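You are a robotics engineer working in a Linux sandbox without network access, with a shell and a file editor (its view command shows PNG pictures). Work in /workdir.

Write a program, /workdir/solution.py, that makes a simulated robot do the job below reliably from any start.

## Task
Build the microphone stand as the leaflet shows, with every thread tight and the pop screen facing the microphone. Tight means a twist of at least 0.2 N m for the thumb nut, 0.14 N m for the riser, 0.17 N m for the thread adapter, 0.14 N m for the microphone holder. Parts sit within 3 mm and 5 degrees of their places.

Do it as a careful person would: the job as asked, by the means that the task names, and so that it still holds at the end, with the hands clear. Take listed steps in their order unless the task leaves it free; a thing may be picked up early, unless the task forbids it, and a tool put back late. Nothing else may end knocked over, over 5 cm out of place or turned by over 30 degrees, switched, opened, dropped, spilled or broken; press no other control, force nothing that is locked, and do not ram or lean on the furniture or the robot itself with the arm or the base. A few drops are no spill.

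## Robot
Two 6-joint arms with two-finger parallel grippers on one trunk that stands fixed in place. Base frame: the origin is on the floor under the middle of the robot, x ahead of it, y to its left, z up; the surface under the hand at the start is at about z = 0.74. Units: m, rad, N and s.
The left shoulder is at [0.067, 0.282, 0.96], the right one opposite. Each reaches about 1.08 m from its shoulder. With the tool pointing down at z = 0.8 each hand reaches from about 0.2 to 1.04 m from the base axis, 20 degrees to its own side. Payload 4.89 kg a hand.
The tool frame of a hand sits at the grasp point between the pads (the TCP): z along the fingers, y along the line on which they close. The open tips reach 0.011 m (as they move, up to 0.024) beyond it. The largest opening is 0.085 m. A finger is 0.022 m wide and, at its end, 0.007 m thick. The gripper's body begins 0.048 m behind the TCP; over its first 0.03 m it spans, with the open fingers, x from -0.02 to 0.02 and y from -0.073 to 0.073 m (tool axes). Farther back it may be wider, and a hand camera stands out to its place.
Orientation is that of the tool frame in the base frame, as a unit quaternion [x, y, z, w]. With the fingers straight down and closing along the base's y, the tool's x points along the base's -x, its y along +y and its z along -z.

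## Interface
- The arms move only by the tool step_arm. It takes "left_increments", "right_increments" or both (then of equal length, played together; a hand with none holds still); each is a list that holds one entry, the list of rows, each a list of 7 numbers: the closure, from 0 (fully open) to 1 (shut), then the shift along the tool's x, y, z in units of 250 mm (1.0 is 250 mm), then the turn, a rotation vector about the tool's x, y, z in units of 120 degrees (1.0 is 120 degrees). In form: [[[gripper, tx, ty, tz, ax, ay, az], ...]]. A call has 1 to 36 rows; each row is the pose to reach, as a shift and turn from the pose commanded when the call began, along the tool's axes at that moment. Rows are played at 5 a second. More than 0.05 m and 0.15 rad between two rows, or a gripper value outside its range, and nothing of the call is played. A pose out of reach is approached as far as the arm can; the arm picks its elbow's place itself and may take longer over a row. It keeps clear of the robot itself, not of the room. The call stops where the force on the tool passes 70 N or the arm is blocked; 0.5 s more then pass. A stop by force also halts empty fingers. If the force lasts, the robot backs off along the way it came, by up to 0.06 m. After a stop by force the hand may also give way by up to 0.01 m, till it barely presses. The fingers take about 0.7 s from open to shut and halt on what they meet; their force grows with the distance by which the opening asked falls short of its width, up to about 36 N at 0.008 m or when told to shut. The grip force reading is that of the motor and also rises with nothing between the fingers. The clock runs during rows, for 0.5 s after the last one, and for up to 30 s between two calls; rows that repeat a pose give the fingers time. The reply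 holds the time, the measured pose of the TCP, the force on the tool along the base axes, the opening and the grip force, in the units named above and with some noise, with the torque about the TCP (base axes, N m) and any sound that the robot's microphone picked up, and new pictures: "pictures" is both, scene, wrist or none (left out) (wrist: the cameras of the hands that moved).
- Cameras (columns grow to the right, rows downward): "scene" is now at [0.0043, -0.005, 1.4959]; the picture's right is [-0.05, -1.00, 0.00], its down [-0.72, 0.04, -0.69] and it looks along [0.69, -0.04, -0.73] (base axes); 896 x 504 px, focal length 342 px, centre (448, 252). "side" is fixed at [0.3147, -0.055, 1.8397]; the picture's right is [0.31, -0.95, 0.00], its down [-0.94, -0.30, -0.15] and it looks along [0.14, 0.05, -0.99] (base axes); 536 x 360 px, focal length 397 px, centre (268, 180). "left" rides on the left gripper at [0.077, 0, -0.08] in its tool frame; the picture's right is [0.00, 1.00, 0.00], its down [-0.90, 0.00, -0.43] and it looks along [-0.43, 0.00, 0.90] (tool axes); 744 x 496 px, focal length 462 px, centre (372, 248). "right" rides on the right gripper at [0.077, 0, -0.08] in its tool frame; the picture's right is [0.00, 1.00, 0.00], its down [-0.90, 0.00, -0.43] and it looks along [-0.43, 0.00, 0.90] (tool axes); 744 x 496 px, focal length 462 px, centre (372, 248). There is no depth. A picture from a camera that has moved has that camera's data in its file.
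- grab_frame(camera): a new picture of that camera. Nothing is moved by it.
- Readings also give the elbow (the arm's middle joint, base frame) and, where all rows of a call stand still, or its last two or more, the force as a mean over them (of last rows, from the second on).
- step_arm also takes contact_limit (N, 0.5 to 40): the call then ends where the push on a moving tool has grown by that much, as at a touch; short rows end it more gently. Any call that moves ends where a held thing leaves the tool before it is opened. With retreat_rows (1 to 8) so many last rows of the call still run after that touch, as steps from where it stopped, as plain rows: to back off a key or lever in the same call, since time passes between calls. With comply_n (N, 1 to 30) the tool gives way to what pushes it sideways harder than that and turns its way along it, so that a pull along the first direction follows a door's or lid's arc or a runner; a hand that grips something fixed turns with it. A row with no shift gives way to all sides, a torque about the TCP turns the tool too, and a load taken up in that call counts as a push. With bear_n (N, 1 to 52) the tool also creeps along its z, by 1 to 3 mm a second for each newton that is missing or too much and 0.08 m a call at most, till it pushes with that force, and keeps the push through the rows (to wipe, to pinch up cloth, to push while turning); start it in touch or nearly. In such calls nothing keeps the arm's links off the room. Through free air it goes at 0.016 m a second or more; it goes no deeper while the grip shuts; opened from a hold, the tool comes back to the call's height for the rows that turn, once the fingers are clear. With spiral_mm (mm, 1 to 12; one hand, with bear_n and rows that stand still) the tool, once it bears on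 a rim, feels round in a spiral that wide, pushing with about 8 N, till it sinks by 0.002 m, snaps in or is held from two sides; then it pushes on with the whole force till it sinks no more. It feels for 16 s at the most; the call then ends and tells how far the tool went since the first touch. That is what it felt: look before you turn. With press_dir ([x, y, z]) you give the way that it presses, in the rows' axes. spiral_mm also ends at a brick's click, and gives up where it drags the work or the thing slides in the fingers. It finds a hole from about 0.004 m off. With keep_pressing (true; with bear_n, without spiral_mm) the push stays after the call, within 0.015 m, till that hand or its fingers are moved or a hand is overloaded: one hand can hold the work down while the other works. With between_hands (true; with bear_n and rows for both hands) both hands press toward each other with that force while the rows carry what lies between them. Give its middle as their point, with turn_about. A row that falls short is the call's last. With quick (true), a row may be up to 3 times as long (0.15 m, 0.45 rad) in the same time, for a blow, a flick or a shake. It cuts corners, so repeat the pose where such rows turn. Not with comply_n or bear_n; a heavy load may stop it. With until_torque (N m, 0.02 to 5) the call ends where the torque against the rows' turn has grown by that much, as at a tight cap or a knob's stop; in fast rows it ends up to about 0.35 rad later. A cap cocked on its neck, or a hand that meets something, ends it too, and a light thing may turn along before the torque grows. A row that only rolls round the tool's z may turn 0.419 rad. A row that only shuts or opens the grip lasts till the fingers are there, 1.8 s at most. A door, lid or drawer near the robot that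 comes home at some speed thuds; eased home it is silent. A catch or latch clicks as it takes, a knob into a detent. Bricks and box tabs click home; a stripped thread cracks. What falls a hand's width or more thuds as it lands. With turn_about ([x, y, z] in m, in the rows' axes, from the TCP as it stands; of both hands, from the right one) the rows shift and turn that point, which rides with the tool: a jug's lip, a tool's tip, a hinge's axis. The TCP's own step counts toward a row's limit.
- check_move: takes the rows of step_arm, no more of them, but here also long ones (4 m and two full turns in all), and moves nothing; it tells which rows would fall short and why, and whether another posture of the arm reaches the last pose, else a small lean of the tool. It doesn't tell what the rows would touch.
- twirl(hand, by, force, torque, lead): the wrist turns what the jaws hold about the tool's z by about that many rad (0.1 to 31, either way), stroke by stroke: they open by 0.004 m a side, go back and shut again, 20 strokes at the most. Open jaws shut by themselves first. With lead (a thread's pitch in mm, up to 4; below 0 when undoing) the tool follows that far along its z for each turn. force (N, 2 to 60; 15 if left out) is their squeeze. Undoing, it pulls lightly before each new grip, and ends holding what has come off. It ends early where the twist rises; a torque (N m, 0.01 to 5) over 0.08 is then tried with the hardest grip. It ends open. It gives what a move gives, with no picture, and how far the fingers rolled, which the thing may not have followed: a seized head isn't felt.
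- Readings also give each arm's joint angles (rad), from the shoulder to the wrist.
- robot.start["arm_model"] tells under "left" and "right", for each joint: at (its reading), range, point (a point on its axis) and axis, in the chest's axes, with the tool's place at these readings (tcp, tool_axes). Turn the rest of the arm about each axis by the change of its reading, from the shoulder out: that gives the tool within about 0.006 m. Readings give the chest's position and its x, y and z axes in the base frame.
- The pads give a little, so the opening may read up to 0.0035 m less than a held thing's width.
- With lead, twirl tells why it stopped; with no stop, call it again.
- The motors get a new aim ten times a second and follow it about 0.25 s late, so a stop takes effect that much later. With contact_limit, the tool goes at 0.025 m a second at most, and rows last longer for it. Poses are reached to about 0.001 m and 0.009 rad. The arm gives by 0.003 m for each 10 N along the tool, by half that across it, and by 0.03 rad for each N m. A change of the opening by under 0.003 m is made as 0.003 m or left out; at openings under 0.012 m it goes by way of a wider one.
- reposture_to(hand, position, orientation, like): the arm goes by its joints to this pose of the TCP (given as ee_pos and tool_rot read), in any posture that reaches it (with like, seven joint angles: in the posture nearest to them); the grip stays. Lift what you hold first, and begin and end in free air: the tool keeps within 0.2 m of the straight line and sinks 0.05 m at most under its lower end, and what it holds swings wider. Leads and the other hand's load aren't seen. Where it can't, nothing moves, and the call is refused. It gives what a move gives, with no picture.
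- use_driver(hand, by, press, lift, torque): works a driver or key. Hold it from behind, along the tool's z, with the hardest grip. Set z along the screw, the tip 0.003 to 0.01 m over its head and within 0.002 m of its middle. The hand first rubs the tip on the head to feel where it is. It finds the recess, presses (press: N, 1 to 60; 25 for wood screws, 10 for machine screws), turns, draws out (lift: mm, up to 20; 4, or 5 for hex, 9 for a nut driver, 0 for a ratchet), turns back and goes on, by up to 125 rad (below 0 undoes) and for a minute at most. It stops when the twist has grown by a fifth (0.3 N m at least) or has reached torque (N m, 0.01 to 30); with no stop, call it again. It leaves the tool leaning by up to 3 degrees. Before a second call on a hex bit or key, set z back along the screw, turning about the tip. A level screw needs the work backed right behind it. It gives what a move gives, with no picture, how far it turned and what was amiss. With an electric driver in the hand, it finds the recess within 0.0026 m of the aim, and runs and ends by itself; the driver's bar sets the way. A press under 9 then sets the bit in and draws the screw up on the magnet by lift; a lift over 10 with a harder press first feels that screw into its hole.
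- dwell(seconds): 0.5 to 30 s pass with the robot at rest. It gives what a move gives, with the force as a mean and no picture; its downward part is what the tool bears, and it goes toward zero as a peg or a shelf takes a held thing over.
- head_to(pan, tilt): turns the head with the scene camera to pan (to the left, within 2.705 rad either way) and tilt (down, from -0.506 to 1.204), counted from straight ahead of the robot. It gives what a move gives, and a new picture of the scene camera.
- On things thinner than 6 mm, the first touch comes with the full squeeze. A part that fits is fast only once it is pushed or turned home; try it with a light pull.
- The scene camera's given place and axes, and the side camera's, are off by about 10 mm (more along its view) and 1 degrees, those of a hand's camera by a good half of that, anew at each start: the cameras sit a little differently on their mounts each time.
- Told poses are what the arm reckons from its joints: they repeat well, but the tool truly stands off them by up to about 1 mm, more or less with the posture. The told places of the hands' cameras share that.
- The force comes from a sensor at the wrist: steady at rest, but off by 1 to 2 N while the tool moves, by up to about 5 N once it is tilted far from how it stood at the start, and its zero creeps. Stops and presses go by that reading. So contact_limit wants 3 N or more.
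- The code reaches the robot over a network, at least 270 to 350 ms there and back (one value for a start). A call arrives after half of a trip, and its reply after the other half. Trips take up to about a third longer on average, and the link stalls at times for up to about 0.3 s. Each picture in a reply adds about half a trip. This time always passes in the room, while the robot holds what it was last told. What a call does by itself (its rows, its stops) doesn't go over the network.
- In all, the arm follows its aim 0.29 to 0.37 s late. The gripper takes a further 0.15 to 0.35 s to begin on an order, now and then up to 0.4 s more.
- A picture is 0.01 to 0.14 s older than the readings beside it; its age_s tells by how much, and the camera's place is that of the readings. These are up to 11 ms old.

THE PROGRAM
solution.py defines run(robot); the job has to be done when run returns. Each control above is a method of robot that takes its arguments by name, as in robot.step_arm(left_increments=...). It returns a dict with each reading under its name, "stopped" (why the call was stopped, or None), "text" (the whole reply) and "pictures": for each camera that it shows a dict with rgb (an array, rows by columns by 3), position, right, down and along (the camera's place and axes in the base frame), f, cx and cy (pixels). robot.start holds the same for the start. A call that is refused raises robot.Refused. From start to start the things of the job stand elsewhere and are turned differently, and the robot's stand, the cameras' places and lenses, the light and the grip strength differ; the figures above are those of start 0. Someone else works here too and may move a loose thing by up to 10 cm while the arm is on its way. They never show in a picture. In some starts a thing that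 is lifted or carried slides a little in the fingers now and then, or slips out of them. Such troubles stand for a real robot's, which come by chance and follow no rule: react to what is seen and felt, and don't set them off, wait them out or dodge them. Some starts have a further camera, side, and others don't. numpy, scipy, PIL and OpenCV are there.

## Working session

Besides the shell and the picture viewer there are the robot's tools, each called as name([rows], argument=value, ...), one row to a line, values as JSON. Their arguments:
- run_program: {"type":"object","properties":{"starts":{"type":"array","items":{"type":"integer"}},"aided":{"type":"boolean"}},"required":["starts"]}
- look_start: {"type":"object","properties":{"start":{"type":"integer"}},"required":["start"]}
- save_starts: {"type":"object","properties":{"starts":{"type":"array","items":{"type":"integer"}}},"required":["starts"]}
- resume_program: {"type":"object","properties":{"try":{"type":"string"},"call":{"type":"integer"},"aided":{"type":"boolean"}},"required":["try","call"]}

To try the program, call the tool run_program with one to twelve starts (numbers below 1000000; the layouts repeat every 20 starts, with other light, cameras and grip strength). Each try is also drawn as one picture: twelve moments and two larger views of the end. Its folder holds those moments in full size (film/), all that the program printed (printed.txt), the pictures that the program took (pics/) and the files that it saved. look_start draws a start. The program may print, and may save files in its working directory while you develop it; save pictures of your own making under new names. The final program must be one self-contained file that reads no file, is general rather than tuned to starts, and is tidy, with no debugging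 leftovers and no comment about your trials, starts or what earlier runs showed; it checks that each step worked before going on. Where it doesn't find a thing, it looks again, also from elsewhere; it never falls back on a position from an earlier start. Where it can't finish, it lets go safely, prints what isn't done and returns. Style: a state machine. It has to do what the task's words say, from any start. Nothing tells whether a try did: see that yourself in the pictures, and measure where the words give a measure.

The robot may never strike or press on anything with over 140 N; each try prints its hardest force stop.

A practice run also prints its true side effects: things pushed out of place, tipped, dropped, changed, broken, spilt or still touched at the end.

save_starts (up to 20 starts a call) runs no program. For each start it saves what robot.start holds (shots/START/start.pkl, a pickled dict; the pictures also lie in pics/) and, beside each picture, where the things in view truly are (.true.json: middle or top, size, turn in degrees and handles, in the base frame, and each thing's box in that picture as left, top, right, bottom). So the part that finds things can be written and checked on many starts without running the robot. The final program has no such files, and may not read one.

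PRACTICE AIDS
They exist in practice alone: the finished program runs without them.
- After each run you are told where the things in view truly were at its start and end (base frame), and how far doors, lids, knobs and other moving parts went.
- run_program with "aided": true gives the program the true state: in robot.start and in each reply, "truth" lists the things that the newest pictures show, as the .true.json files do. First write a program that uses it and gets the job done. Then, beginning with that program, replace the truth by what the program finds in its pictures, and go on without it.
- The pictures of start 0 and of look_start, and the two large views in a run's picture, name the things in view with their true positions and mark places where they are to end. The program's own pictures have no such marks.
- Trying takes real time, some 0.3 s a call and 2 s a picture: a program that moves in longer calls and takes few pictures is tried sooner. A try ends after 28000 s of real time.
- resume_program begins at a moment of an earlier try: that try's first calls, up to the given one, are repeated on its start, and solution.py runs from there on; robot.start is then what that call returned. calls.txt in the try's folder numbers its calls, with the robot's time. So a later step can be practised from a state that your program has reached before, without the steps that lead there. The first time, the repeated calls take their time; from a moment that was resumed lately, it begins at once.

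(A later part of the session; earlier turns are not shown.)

View /workdir/v/m0.png

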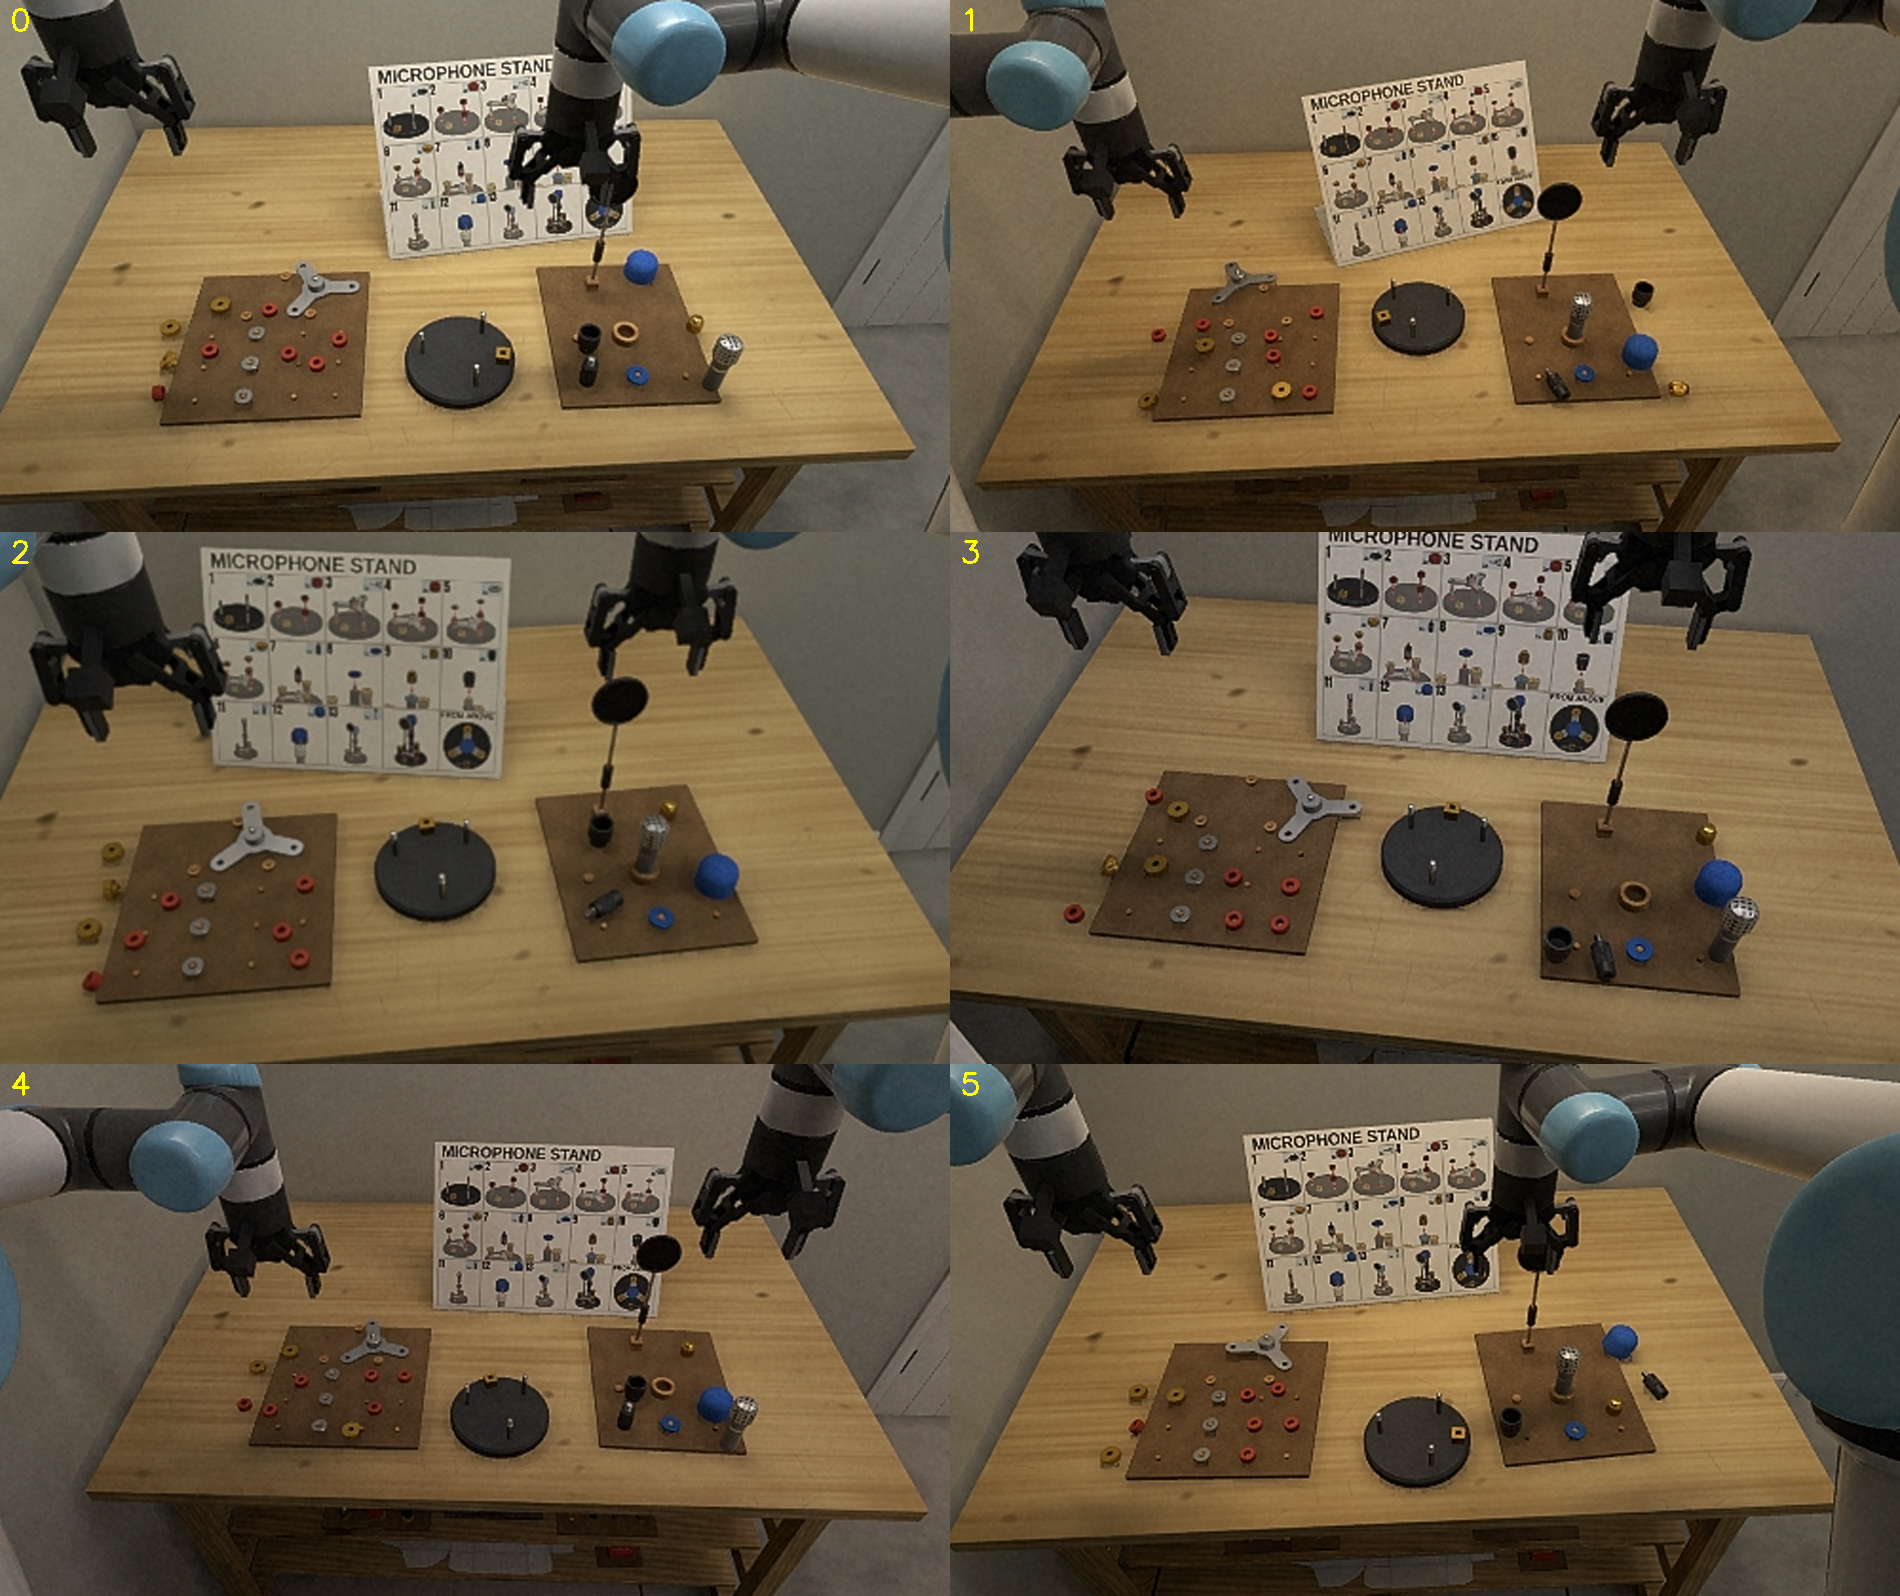

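View /workdir/v/m1.png

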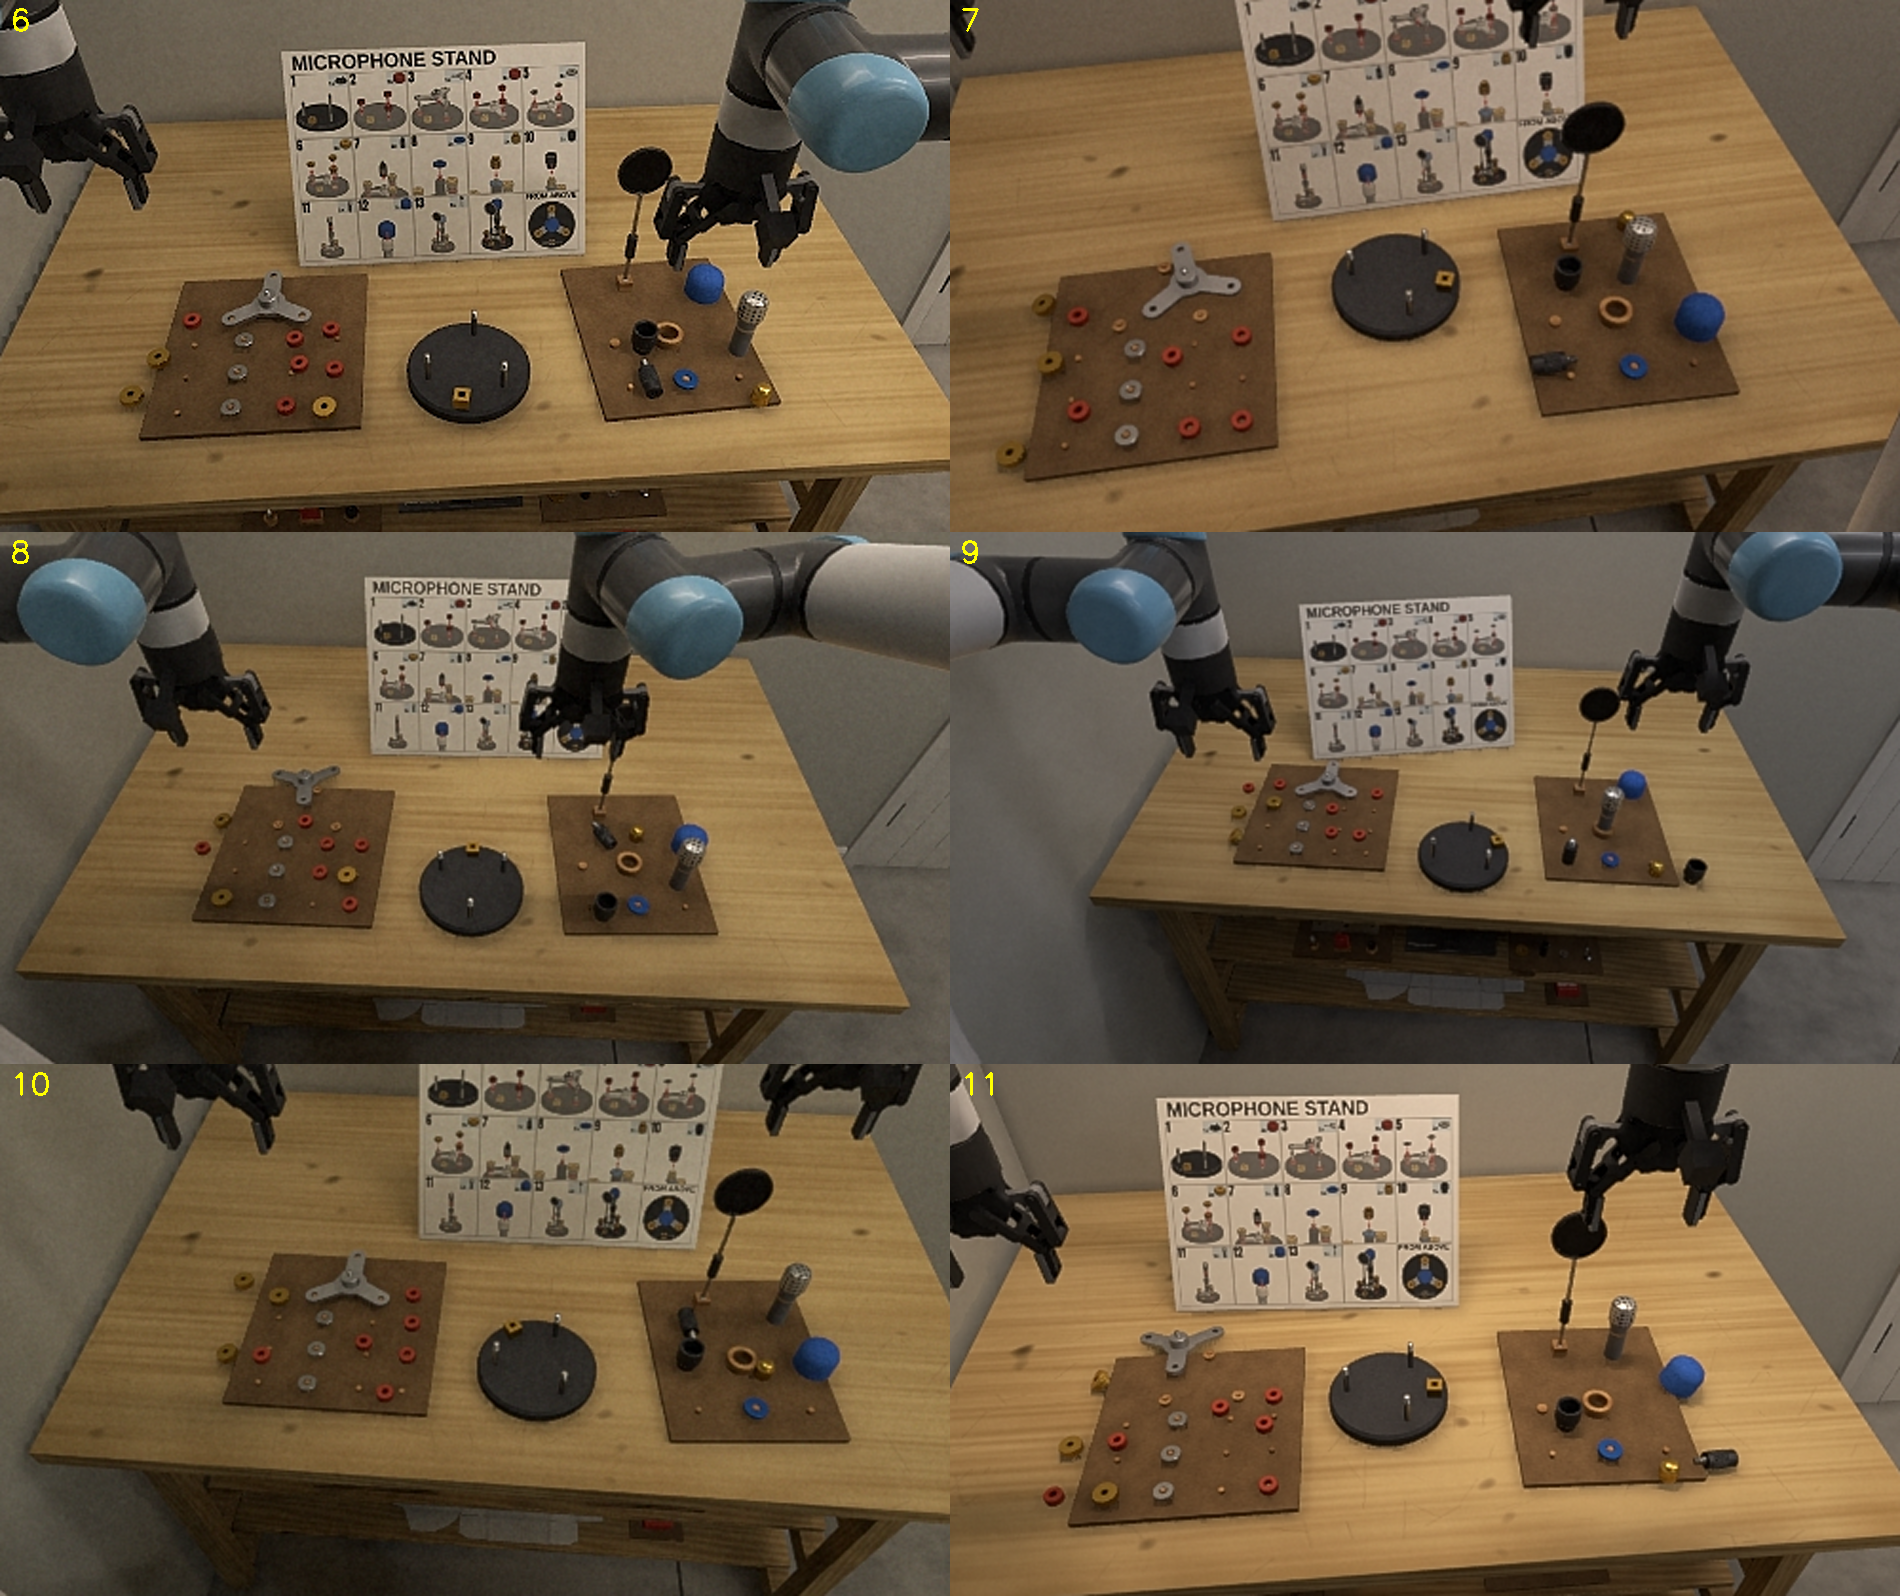

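View /workdir/v/m2.png

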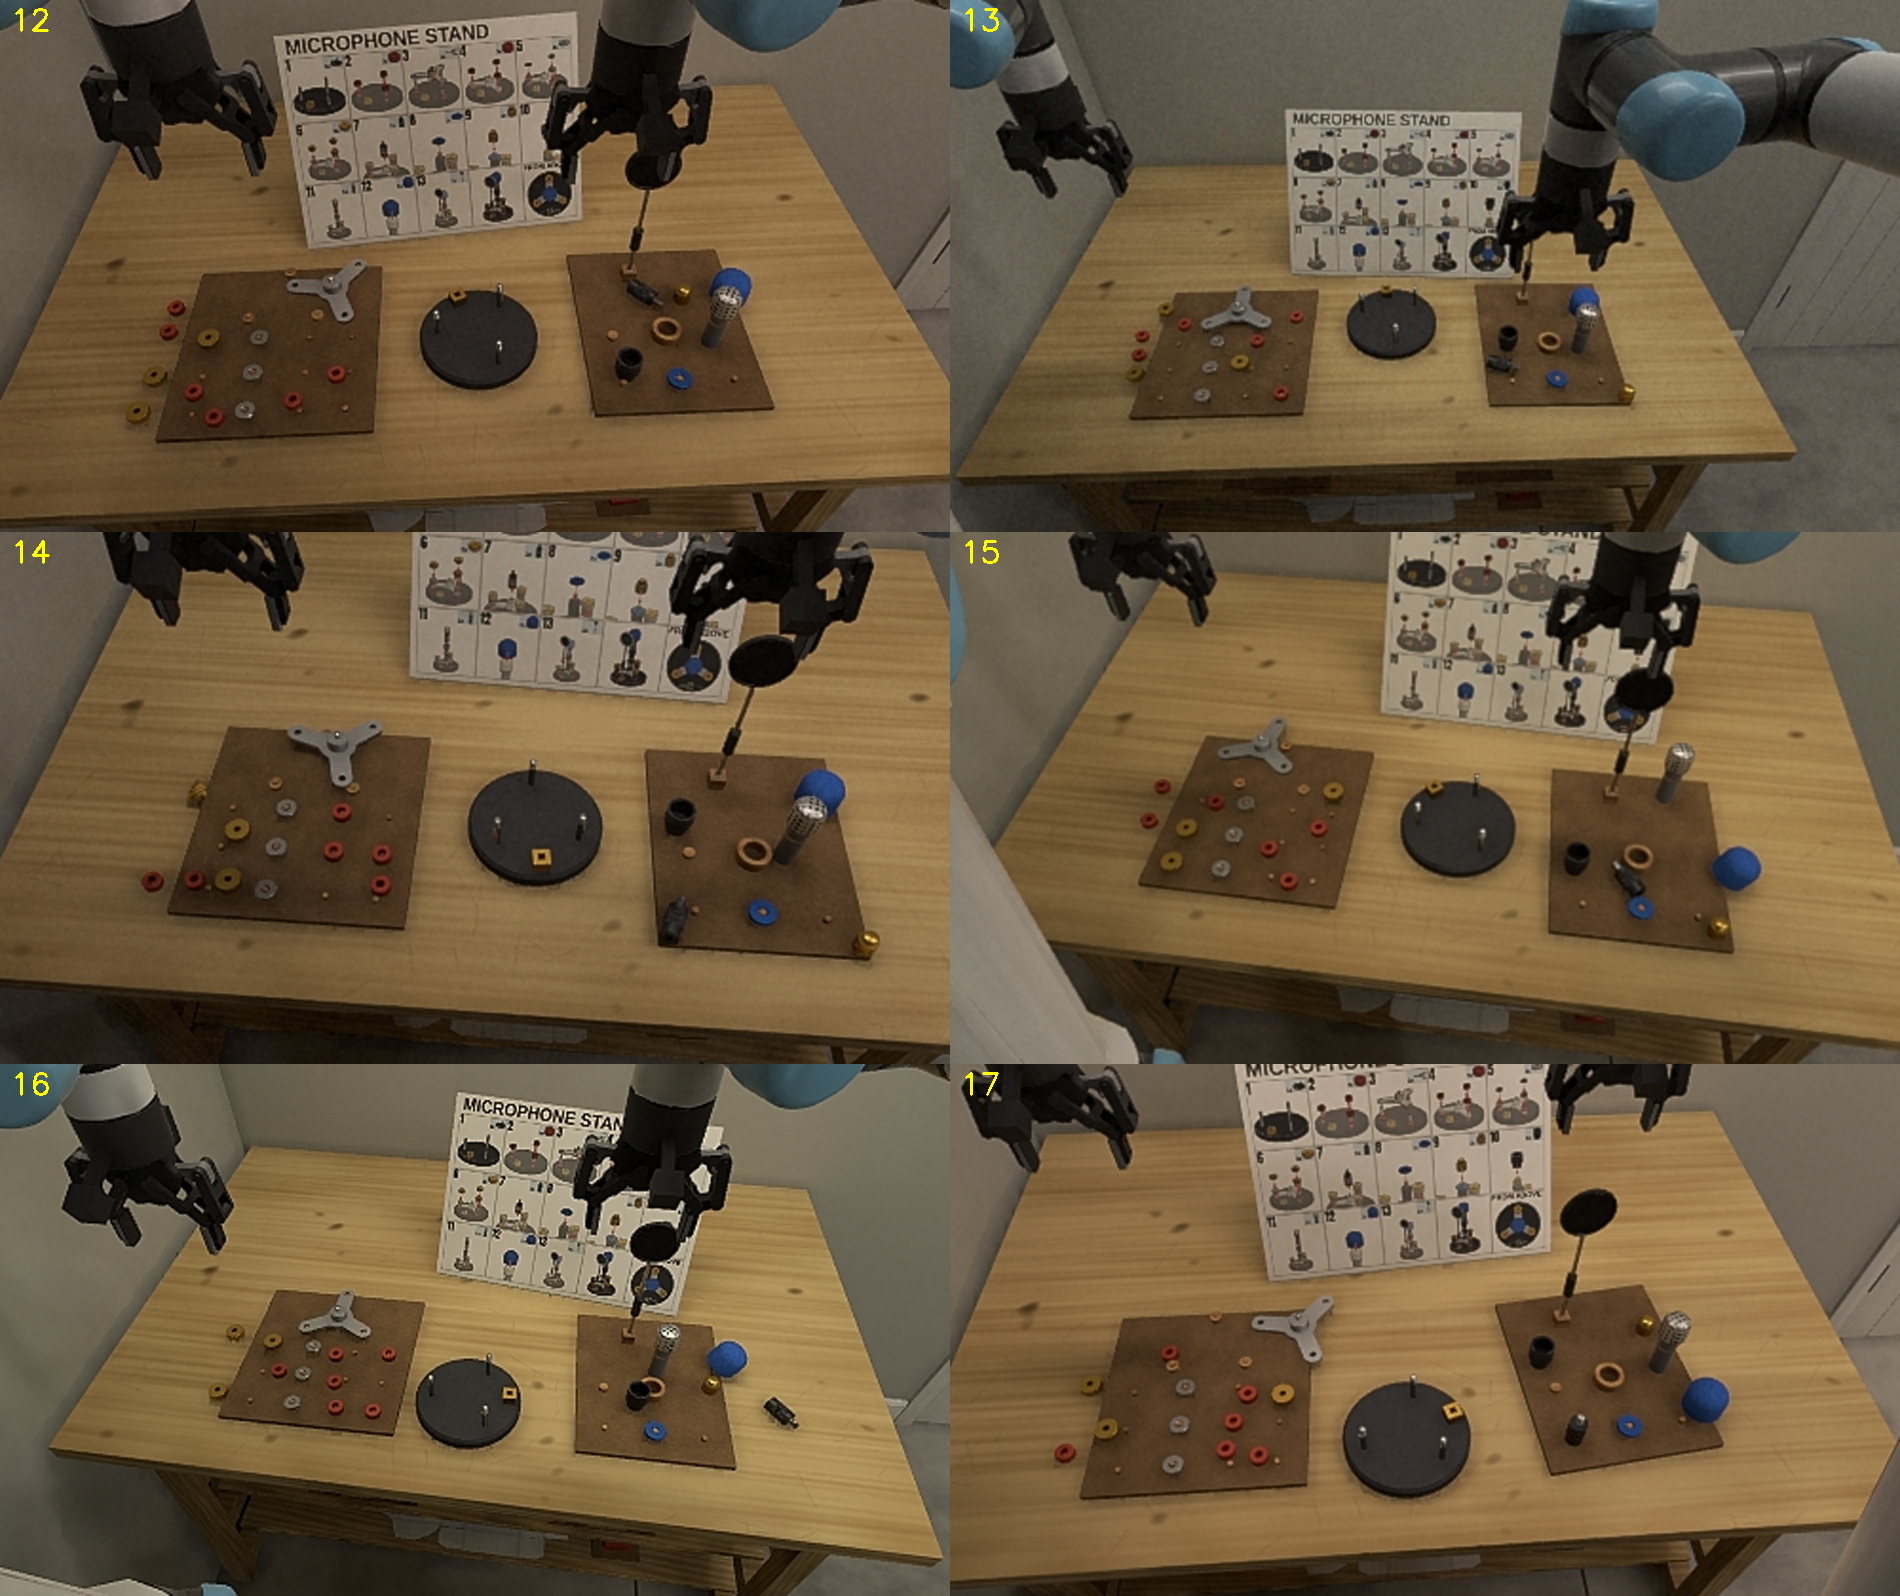

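View /workdir/v/m3.png

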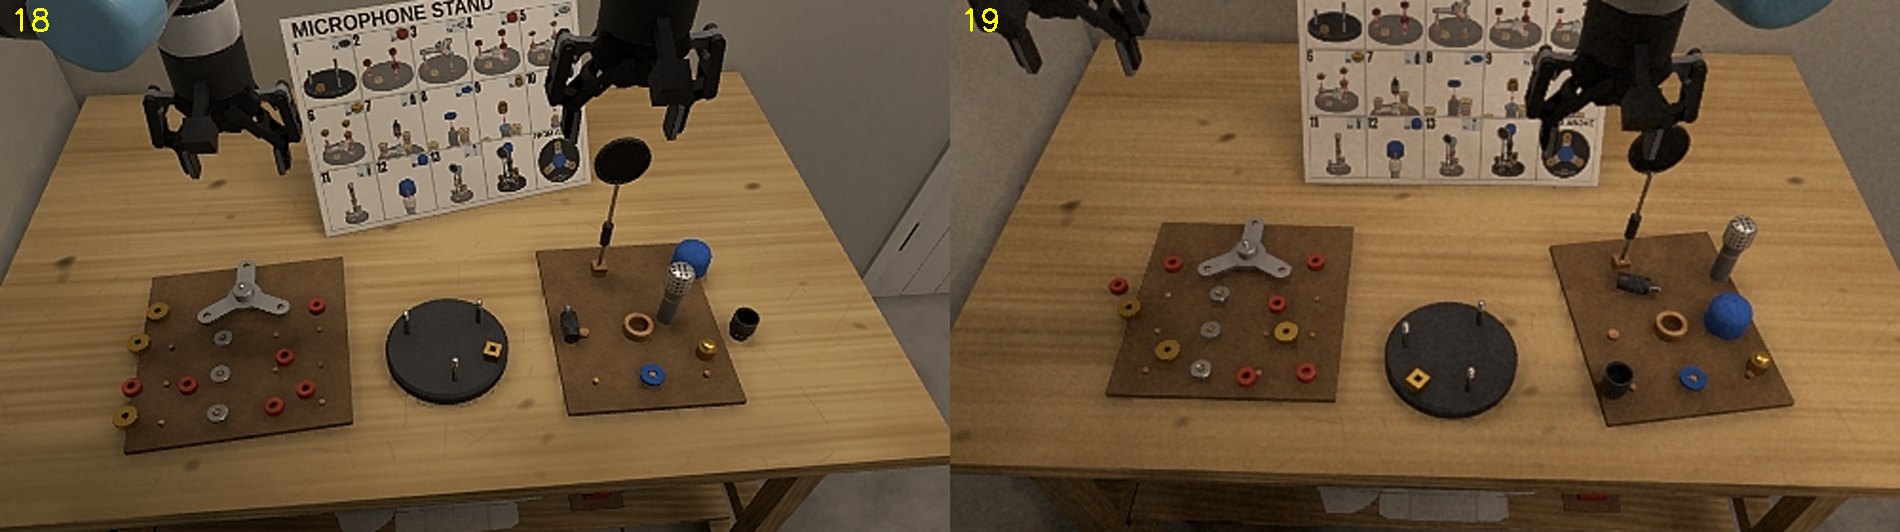

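```bash
cd /workdir && python3 -c "
import json,collections
for i in range(20):
    names=collections.Counter()
    for c in ['scene','left','right','side']:
        try: t=json.load(open(f'shots/{i}/pics/000_{c}.true.json'))['things']
        except Exception as e: continue
        names|=collections.Counter(x['name'] for x in t)
    if i<3: print(i,dict(names))
t=json.load(open(f'shots/1/pics/000_scene.true.json'))
print(t.keys())
"
cat > solution.py <<'E'
import numpy as np, pickle
from scipy.spatial.transform import Rotation as Rot
DOWN=np.array([[-1.,0,0],[0,1,0],[0,0,-1]])
def Rz(a): return Rot.from_rotvec([0,0,a]).as_matrix()
def Ry(a): return Rot.from_rotvec([0,a,0]).as_matrix()
class B:
    def __init__(s,r):
        s.r=r; s.last=r.start; s.g={'left':0,'right':0}
    def pose(s,h):
        return np.array(s.last[h+'_ee_pos']),Rot.from_quat(s.last[h+'_tool_rot']).as_matrix()
    def move(s,h,p,R,g=None,pics='none',**k):
        p0,R0=s.pose(h)
        if g is not None: s.g[h]=g
        d=R0.T@(np.array(p)-p0); rv=Rot.from_matrix(R0.T@R).as_rotvec()
        n=int(max(np.linalg.norm(d)/0.04,np.linalg.norm(rv)/0.13))+1
        rows=[[s.g[h]]+list(d*(i/n)/0.25)+list(rv*(i/n)/np.radians(120)) for i in range(1,n+1)]
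        rows+=[rows[-1]]*2
        s.last=s.r.step_arm(**{h+'_increments':[rows]},pictures=pics,**k)
        p1,R1=s.pose(h)
        print(h,'err',np.round(p1-p,4),np.round(Rot.from_matrix(R1@R.T).as_rotvec(),4),s.last['stopped'],s.last['t'])
        return s.last
def run(robot):
    b=B(robot)
    print([m for m in dir(robot) if not m.startswith('_')])
    print(robot.start.get('truth'))
    r=b.move('right',[0.55,-0.3,1.1],DOWN)
    print(r['text']); print(r.keys())
    R=Ry(-np.radians(35))@DOWN
    for y in (0.0,-0.12):
        for z in (0.98,0.88):
            b.move('left',[0.73,y,z+0.0],R,pics='wrist')
    b.move('left',[0.6,0.3,1.0],DOWN)
    b.move('left',[0.6,0.32,0.85],DOWN,pics='wrist')
    b.move('left',[0.72,0.2,0.85],DOWN,pics='wrist')
    b.move('left',[0.62,-0.035,0.88],DOWN,pics='wrist')
    b.move('left',[0.6,0.32,1.0],DOWN)
    r=b.move('right',[0.58,-0.27,0.88],DOWN,pics='wrist')
    print(r['text']); print(r.keys()); print(r.get('truth'))
    r=b.move('right',[0.58,-0.27,1.0],DOWN)
    r=b.move('right',[0.5,-0.3,0.95],Ry(-np.radians(45))@DOWN,pics='both')
E
```

```text
0 {'stand base': 1, 'three-armed plate': 1, 'rubber bush': 6, 'load washer': 3, 'blue collar': 1, 'grey microphone': 1, 'blue windscreen': 1, 'pop screen': 1, 'thumb nut': 1}
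1 {'stand base': 1, 'three-armed plate': 1, 'rubber bush': 6, 'load washer': 3, 'blue collar': 1, 'grey microphone': 1, 'blue windscreen': 1, 'pop screen': 1, 'thumb nut': 1}
2 {'stand base': 1, 'three-armed plate': 1, 'rubber bush': 6, 'load washer': 3, 'blue collar': 1, 'grey microphone': 1, 'blue windscreen': 1, 'pop screen': 1, 'thumb nut': 1}
dict_keys(['time_s', 'things'])
```

run_program(starts=[0], aided=true)

```text
start 0: the program ran to its end; ended at 35 s after 13 calls; force stops 0; side effects: none; picture: runs/002_start0/film.png
truly, at the start (base frame, m): stand base middle [0.563, -0.035, 0.771], turned -10.0 degrees; three-armed plate middle [0.712, 0.166, 0.763], turned 179.0 degrees; rubber bush middle [0.581, 0.205, 0.755], turned -2.0 degrees; rubber bush middle [0.592, 0.316, 0.755], turned 163.0 degrees; load washer middle [0.51, 0.255, 0.758], turned -90.0 degrees; rubber bush middle [0.603, 0.136, 0.755], turned 28.0 degrees; rubber bush middle [0.561, 0.164, 0.755], turned -166.0 degrees; load washer middle [0.565, 0.255, 0.758], turned -90.0 degrees; rubber bush middle [0.666, 0.244, 0.755], turned 80.0 degrees; rubber bush middle [0.526, 0.371, 0.75], turned -173.0 degrees; load washer middle [0.62, 0.255, 0.758], turned -90.0 degrees; blue collar middle [0.518, -0.279, 0.758], turned -90.0 degrees; grey microphone middle [0.502, -0.379, 0.798], turned 1.0 degrees; blue windscreen middle [0.721, -0.333, 0.771], turned -173.0 degrees; pop screen middle [0.698, -0.25, 0.865], turned -90.0 degrees; thumb nut middle [0.675, 0.316, 0.756], turned -91.0 degrees
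truly, at the end (base frame, m): stand base middle [0.563, -0.035, 0.771], turned -10.0 degrees; three-armed plate middle [0.712, 0.166, 0.763], turned 179.0 degrees; rubber bush middle [0.581, 0.205, 0.755], turned -2.0 degrees; rubber bush middle [0.592, 0.316, 0.755], turned 163.0 degrees; load washer middle [0.51, 0.255, 0.758], turned -90.0 degrees; rubber bush middle [0.603, 0.136, 0.755], turned 28.0 degrees; rubber bush middle [0.561, 0.164, 0.755], turned -166.0 degrees; load washer middle [0.565, 0.255, 0.758], turned -90.0 degrees; rubber bush middle [0.666, 0.244, 0.755], turned 80.0 degrees; rubber bush middle [0.526, 0.371, 0.75], turned -173.0 degrees; load washer middle [0.62, 0.255, 0.758], turned -90.0 degrees; blue collar middle [0.518, -0.279, 0.758], turned -90.0 degrees; grey microphone middle [0.502, -0.379, 0.798], turned 1.0 degrees; blue windscreen middle [0.721, -0.333, 0.771], turned -173.0 degrees; pop screen middle [0.698, -0.25, 0.865], turned -90.0 degrees; thumb nut middle [0.675, 0.316, 0.756], turned -91.0 degrees
'chest axes', 'head pan, tilt', 'truth', 'pictures'])
[{'name': 'stand base', 'centre': [0.563, -0.035, 0.771], 'size': [0.156, 0.156, 0.062], 'yaw': -10.0, 'tilt': 0, 'foot_top_z': [0.74, 0.802]}, {'name': 'three-armed plate', 'centre': [0.712, 0.166, 0.763], 'size': [0.118, 0.105, 0.028], 'yaw': 179.0, 'tilt': 0, 'foot_top_z': [0.749, 0.777]}, {'name': 'rubber bush', 'centre': [0.581, 0.205, 0.755], 'size': [0.022, 0.021, 0.012], 'yaw': -2.0, 'tilt': 0, 'foot_top_z': [0.749, 0.761]}, {'name': 'rubber bush', 'centre': [0.592, 0.316, 0.755], 'size': [0.022, 0.021, 0.012], 'yaw': 163.0, 'tilt': 0, 'foot_top_z': [0.749, 0.761]}, {'name': 'load washer', 'centre': [0.51, 0.255, 0.758], 'size': [0.024, 0.023, 0.004], 'yaw': -90.0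, 'tilt': 0, 'foot_top_z': [0.756, 0.76]}, {'name': 'rubber bush', 'centre': [0.603, 0.136, 0.755], 'size': [0.022, 0.021, 0.012], 'yaw': 28.0, 'tilt': 0, 'foot_top_z': [0.749, 0.761]}, {'name': 'rubber bush', 'centre': [0.561, 0.164, 0.755], 'size': [0.022, 0.021, 0.012], 'yaw': -166.0, 'tilt': 0, 'foot_top_z': [0.749, 0.761]}, {'name': 'load washer', 'centre': [0.565, 0.255, 0.758], 'size': [0.024, 0.023, 0.004], 'yaw': -90.0, 'tilt': 0, 'foot_top_z': [0.756, 0.76]}, {'name': 'rubber bush', 'centre': [0.666, 0.244, 0.755], 'size': [0.022, 0.021, 0.012], 'yaw': 80.0, 'tilt': 0, 'foot_top_z': [0.749, 0.761]}, {'name': 'rubber bush', 'centre': [0.526, 0.371, 0.75], 'size': [0.022, 0.021, 0.012], 'yaw': -173.0, 'tilt': 90, 'foot_top_z': [0.736, 0.765]}, {'name': 'load washer', 'centre': [0.62, 0.255, 0.758], 'size': [0.024, 0.023, 0.004], 'yaw': -90.0, 'tilt': 0, 'foot_top_z': [0.756, 0.76]}, {'name': 'blue collar', 'centre': [0.518, -0.279, 0.758], 'size': [0.03, 0.029, 0.005], 'yaw': -90.0, 'tilt': 0, 'foot_top_z': [0.756, 0.761]}, {'name': 'grey microphone', 'centre': [0.502, -0.379, 0.798], 'size': [0.034, 0.034, 0.099], 'yaw': 1.0, 'tilt': 0, 'foot_top_z': [0.749, 0.848]}, {'name': 'blue windscreen', 'centre': [0.721, -0.333, 0.771], 'size': [0.05, 0.05, 0.044], 'yaw': -173.0, 'tilt': 0, 'foot_top_z': [0.749, 0.793]}, {'name': 'pop screen', 'centre': [0.698, -0.25, 0.865], 'size': [0.068, 0.014, 0.232], 'yaw': -90.0, 'tilt': 0, 'foot_top_z': [0.749, 0.981]}, {'name': 'thumb nut', 'centre': [0.675, 0.316, 0.756], 'size': [0.027, 0.026, 0.015], 'yaw': -91.0, 'tilt': 0, 'foot_top_z': [0.749, 0.764]}]
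right err [0.0002 0.0001 0.0006] [ 0.002  0.004 -0.006] None 31.8
right err [ 0.0002 -0.0002 -0.0007] [-0.0026 -0.0005  0.0011] None 34.5
```

```bash
cd /workdir; ls runs/* runs/002_start0/pics; cut -c1-400 runs/002_start0/printed.txt | head -70; cat runs/002_start0/calls.txt | cut -c1-200
```

```text
runs/002_start0:
calls.txt
film
film.png
pics
printed.txt
solution.py

runs/002_start0/pics:
000_left.json
000_left.png
000_right.json
000_right.png
000_scene.json
000_scene.png
000_side.json
000_side.png
002_left.json
002_left.png
004_left.json
004_left.png
005_left.json
005_left.png
006_left.json
006_left.png
009_left.json
009_left.png
011_left.json
011_left.png
012_left.json
012_left.png
015_right.json
015_right.png
018_right.json
018_right.png
018_scene.json
018_scene.png
['Refused', 'start']
[{'name': 'stand base', 'centre': [0.563, -0.035, 0.771], 'size': [0.156, 0.156, 0.062], 'yaw': -10.0, 'tilt': 0, 'foot_top_z': [0.74, 0.802]}, {'name': 'three-armed plate', 'centre': [0.712, 0.166, 0.763], 'size': [0.118, 0.105, 0.028], 'yaw': 179.0, 'tilt': 0, 'foot_top_z': [0.749, 0.777]}, {'name': 'rubber bush', 'centre': [0.581, 0.205, 0.755], 'size': [0.022, 0.021, 0.012], 'yaw': -2.0, 'tilt
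right err [-0.0007  0.      0.0001] [ 0.    -0.002  0.002] None 2.3
t: 2.3
left_ee_pos: [0.6064, 0.3129, 1.0872]
left_tool_rot: [0.0, 1.0, 0.0, 0.0]
left_force: [0.1, -0.3, -0.6]
left_mean force: [0.23, -0.07, -0.65]
left_moment: [0.05, 0.0, 0.0]
left_finger_gap: 0.0852
left_grip_force: 0.1
left_joint angles: [-0.051, 0.122, 0.0, 1.583, 1.705, 1.571, -0.049]
left_elbow: [0.112, 0.416, 1.3821]
right_ee_pos: [0.5493, -0.3, 1.1001]
right_tool_rot: [-0.001, 1.0, 0.0, 0.001]
right_force: [0.3, -0.2, 0.0]
right_mean force: [-0.21, -0.73, 0.08]
right_moment: [0.02, 0.04, 0.0]
right_finger_gap: 0.0852
right_grip_force: 0.0
right_joint angles: [-0.03, -0.01, 0.0, 1.691, 1.682, 1.571, -0.031]
right_elbow: [0.0558, -0.4129, 1.3851]
right joints allow a turn about the tool's z of: [2.967, -2.967]
chest position: [0.0001, -0.0001, 0.96]
chest axes: [[1.0, 0.0, 0.0], [0.0, 1.0, 0.0], [0.0, 0.0, 1.0]]
head pan, tilt: [-0.056, 0.812]
dict_keys(['stopped', 'text', 't', 'left_ee_pos', 'left_tool_rot', 'left_force', 'left_mean force', 'left_moment', 'left_finger_gap', 'left_grip_force', 'left_joint angles', 'left_elbow', 'right_ee_pos', 'right_tool_rot', 'right_force', 'right_mean force', 'right_moment', 'right_finger_gap', 'right_grip_force', 'right_joint angles', 'right_elbow', "right joints allow a turn about the tool's z of",
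left err [0.0002 0.     0.0003] [-0.0025  0.0015  0.0013] None 5.4
left err [ 0.0004  0.0002 -0.0003] [-0.0025  0.0015  0.0013] None 7.5
left err [-0.0009 -0.0003 -0.0001] [0.0057 0.0015 0.0018] None 9.9
left err [ 0.0006 -0.0006 -0.0007] [-0.0032 -0.0067 -0.0031] None 12.0
left err [0.0004 0.0007 0.0019] [ 0.004  0.    -0.002] None 15.9
left err [ 0.0005 -0.0008  0.0001] [-0.006  0.002 -0.004] None 18.1
left err [ 0.0001  0.0003 -0.0011] [0.004 0.    0.006] None 20.5
left err [-0.0009  0.0003 -0.0002] [-0.002 -0.002 -0.002] None 23.4
left err [0.0001 0.     0.0009] [ 0.     0.004 -0.002] None 26.9
right err [-0.0003 -0.0006 -0.0001] [ 0.    -0.002  0.002] None 29.5
t: 29.5
left_ee_pos: [0.6003, 0.3199, 1.0009]
left_tool_rot: [0.001, 1.0, 0.0, -0.002]
left_force: [-0.4, -0.6, -0.1]
left_mean force: [-0.53, -0.55, -0.24]
left_moment: [0.1, -0.09, 0.0]
left_finger_gap: 0.0852
left_grip_force: 0.1
left_joint angles: [-0.063, 0.155, 0.0, 1.772, 1.923, 1.571, -0.065]
left_elbow: [0.126, 0.417, 1.38]
right_ee_pos: [0.5797, -0.2706, 0.8799]
right_tool_rot: [-0.001, 1.0, 0.0, 0.001]
right_force: [0.3, -0.1, 0.1]
right_mean force: [0.88, 0.18, -0.29]
right_moment: [0.01, 0.06, 0.0]
right_finger_gap: 0.0852
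right_grip_force: 0.1
right_joint angles: [0.03, 0.283, 0.0, 1.969, 2.251, 1.571, 0.028]
right_elbow: [0.1779, -0.4099, 1.368]
right joints allow a turn about the tool's z of: [2.967, -2.967]
chest position: [0.0001, -0.0001, 0.96]
chest axes: [[1.0, 0.0, 0.0], [0.0, 1.0, 0.0], [0.0, 0.0, 1.0]]
head pan, tilt: [-0.056, 0.812]
dict_keys(['stopped', 'text', 't', 'left_ee_pos', 'left_tool_rot', 'left_force', 'left_mean force', 'left_moment', 'left_finger_gap', 'left_grip_force', 'left_joint angles', 'left_elbow', 'right_ee_pos', 'right_tool_rot', 'right_force', 'right_mean force', 'right_moment', 'right_finger_gap', 'right_grip_force', 'right_joint angles', 'right_elbow', "right joints allow a turn about the tool's z of",
[{'name': 'stand base', 'centre': [0.563, -0.035, 0.771], 'size': [0.156, 0.156, 0.062], 'yaw': -10.0, 'tilt': 0, 'foot_top_z': [0.74, 0.802]}, {'name': 'three-armed plate', 'centre': [0.712, 0.166, 0.763], 'size': [0.118, 0.105, 0.028], 'yaw': 179.0, 'tilt': 0, 'foot_top_z': [0.749, 0.777]}, {'name': 'rubber bush', 'centre': [0.581, 0.205, 0.755], 'size': [0.022, 0.021, 0.012], 'yaw': -2.0, 'tilt
right err [0.0002 0.0001 0.0006] [ 0.002  0.004 -0.006] None 31.8
right err [ 0.0002 -0.0002 -0.0007] [-0.0026 -0.0005  0.0011] None 34.5
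1 2.3 s step_arm
2 5.4 s step_arm
3 7.5 s step_arm
4 9.9 s step_arm
5 12.0 s step_arm
6 15.9 s step_arm
7 18.1 s step_arm
8 20.5 s step_arm
9 23.4 s step_arm
10 26.9 s step_arm
11 29.5 s step_arm
12 31.8 s step_arm
13 34.5 s step_arm
```

```bash
cd /workdir && python3 -c "
import cv2,numpy as np
f=lambda n: cv2.imread(f'runs/002_start0/pics/{n}.png')[::-1,::-1]
cv2.imwrite('v/a.png',np.vstack([np.hstack([f('002_left'),f('004_left')]),np.hstack([f('005_left'),f('006_left')])]))
cv2.imwrite('v/b.png',np.vstack([np.hstack([f('009_left'),f('011_left')]),np.hstack([f('012_left'),f('015_right')])]))
"
```

```text
(no output)
```

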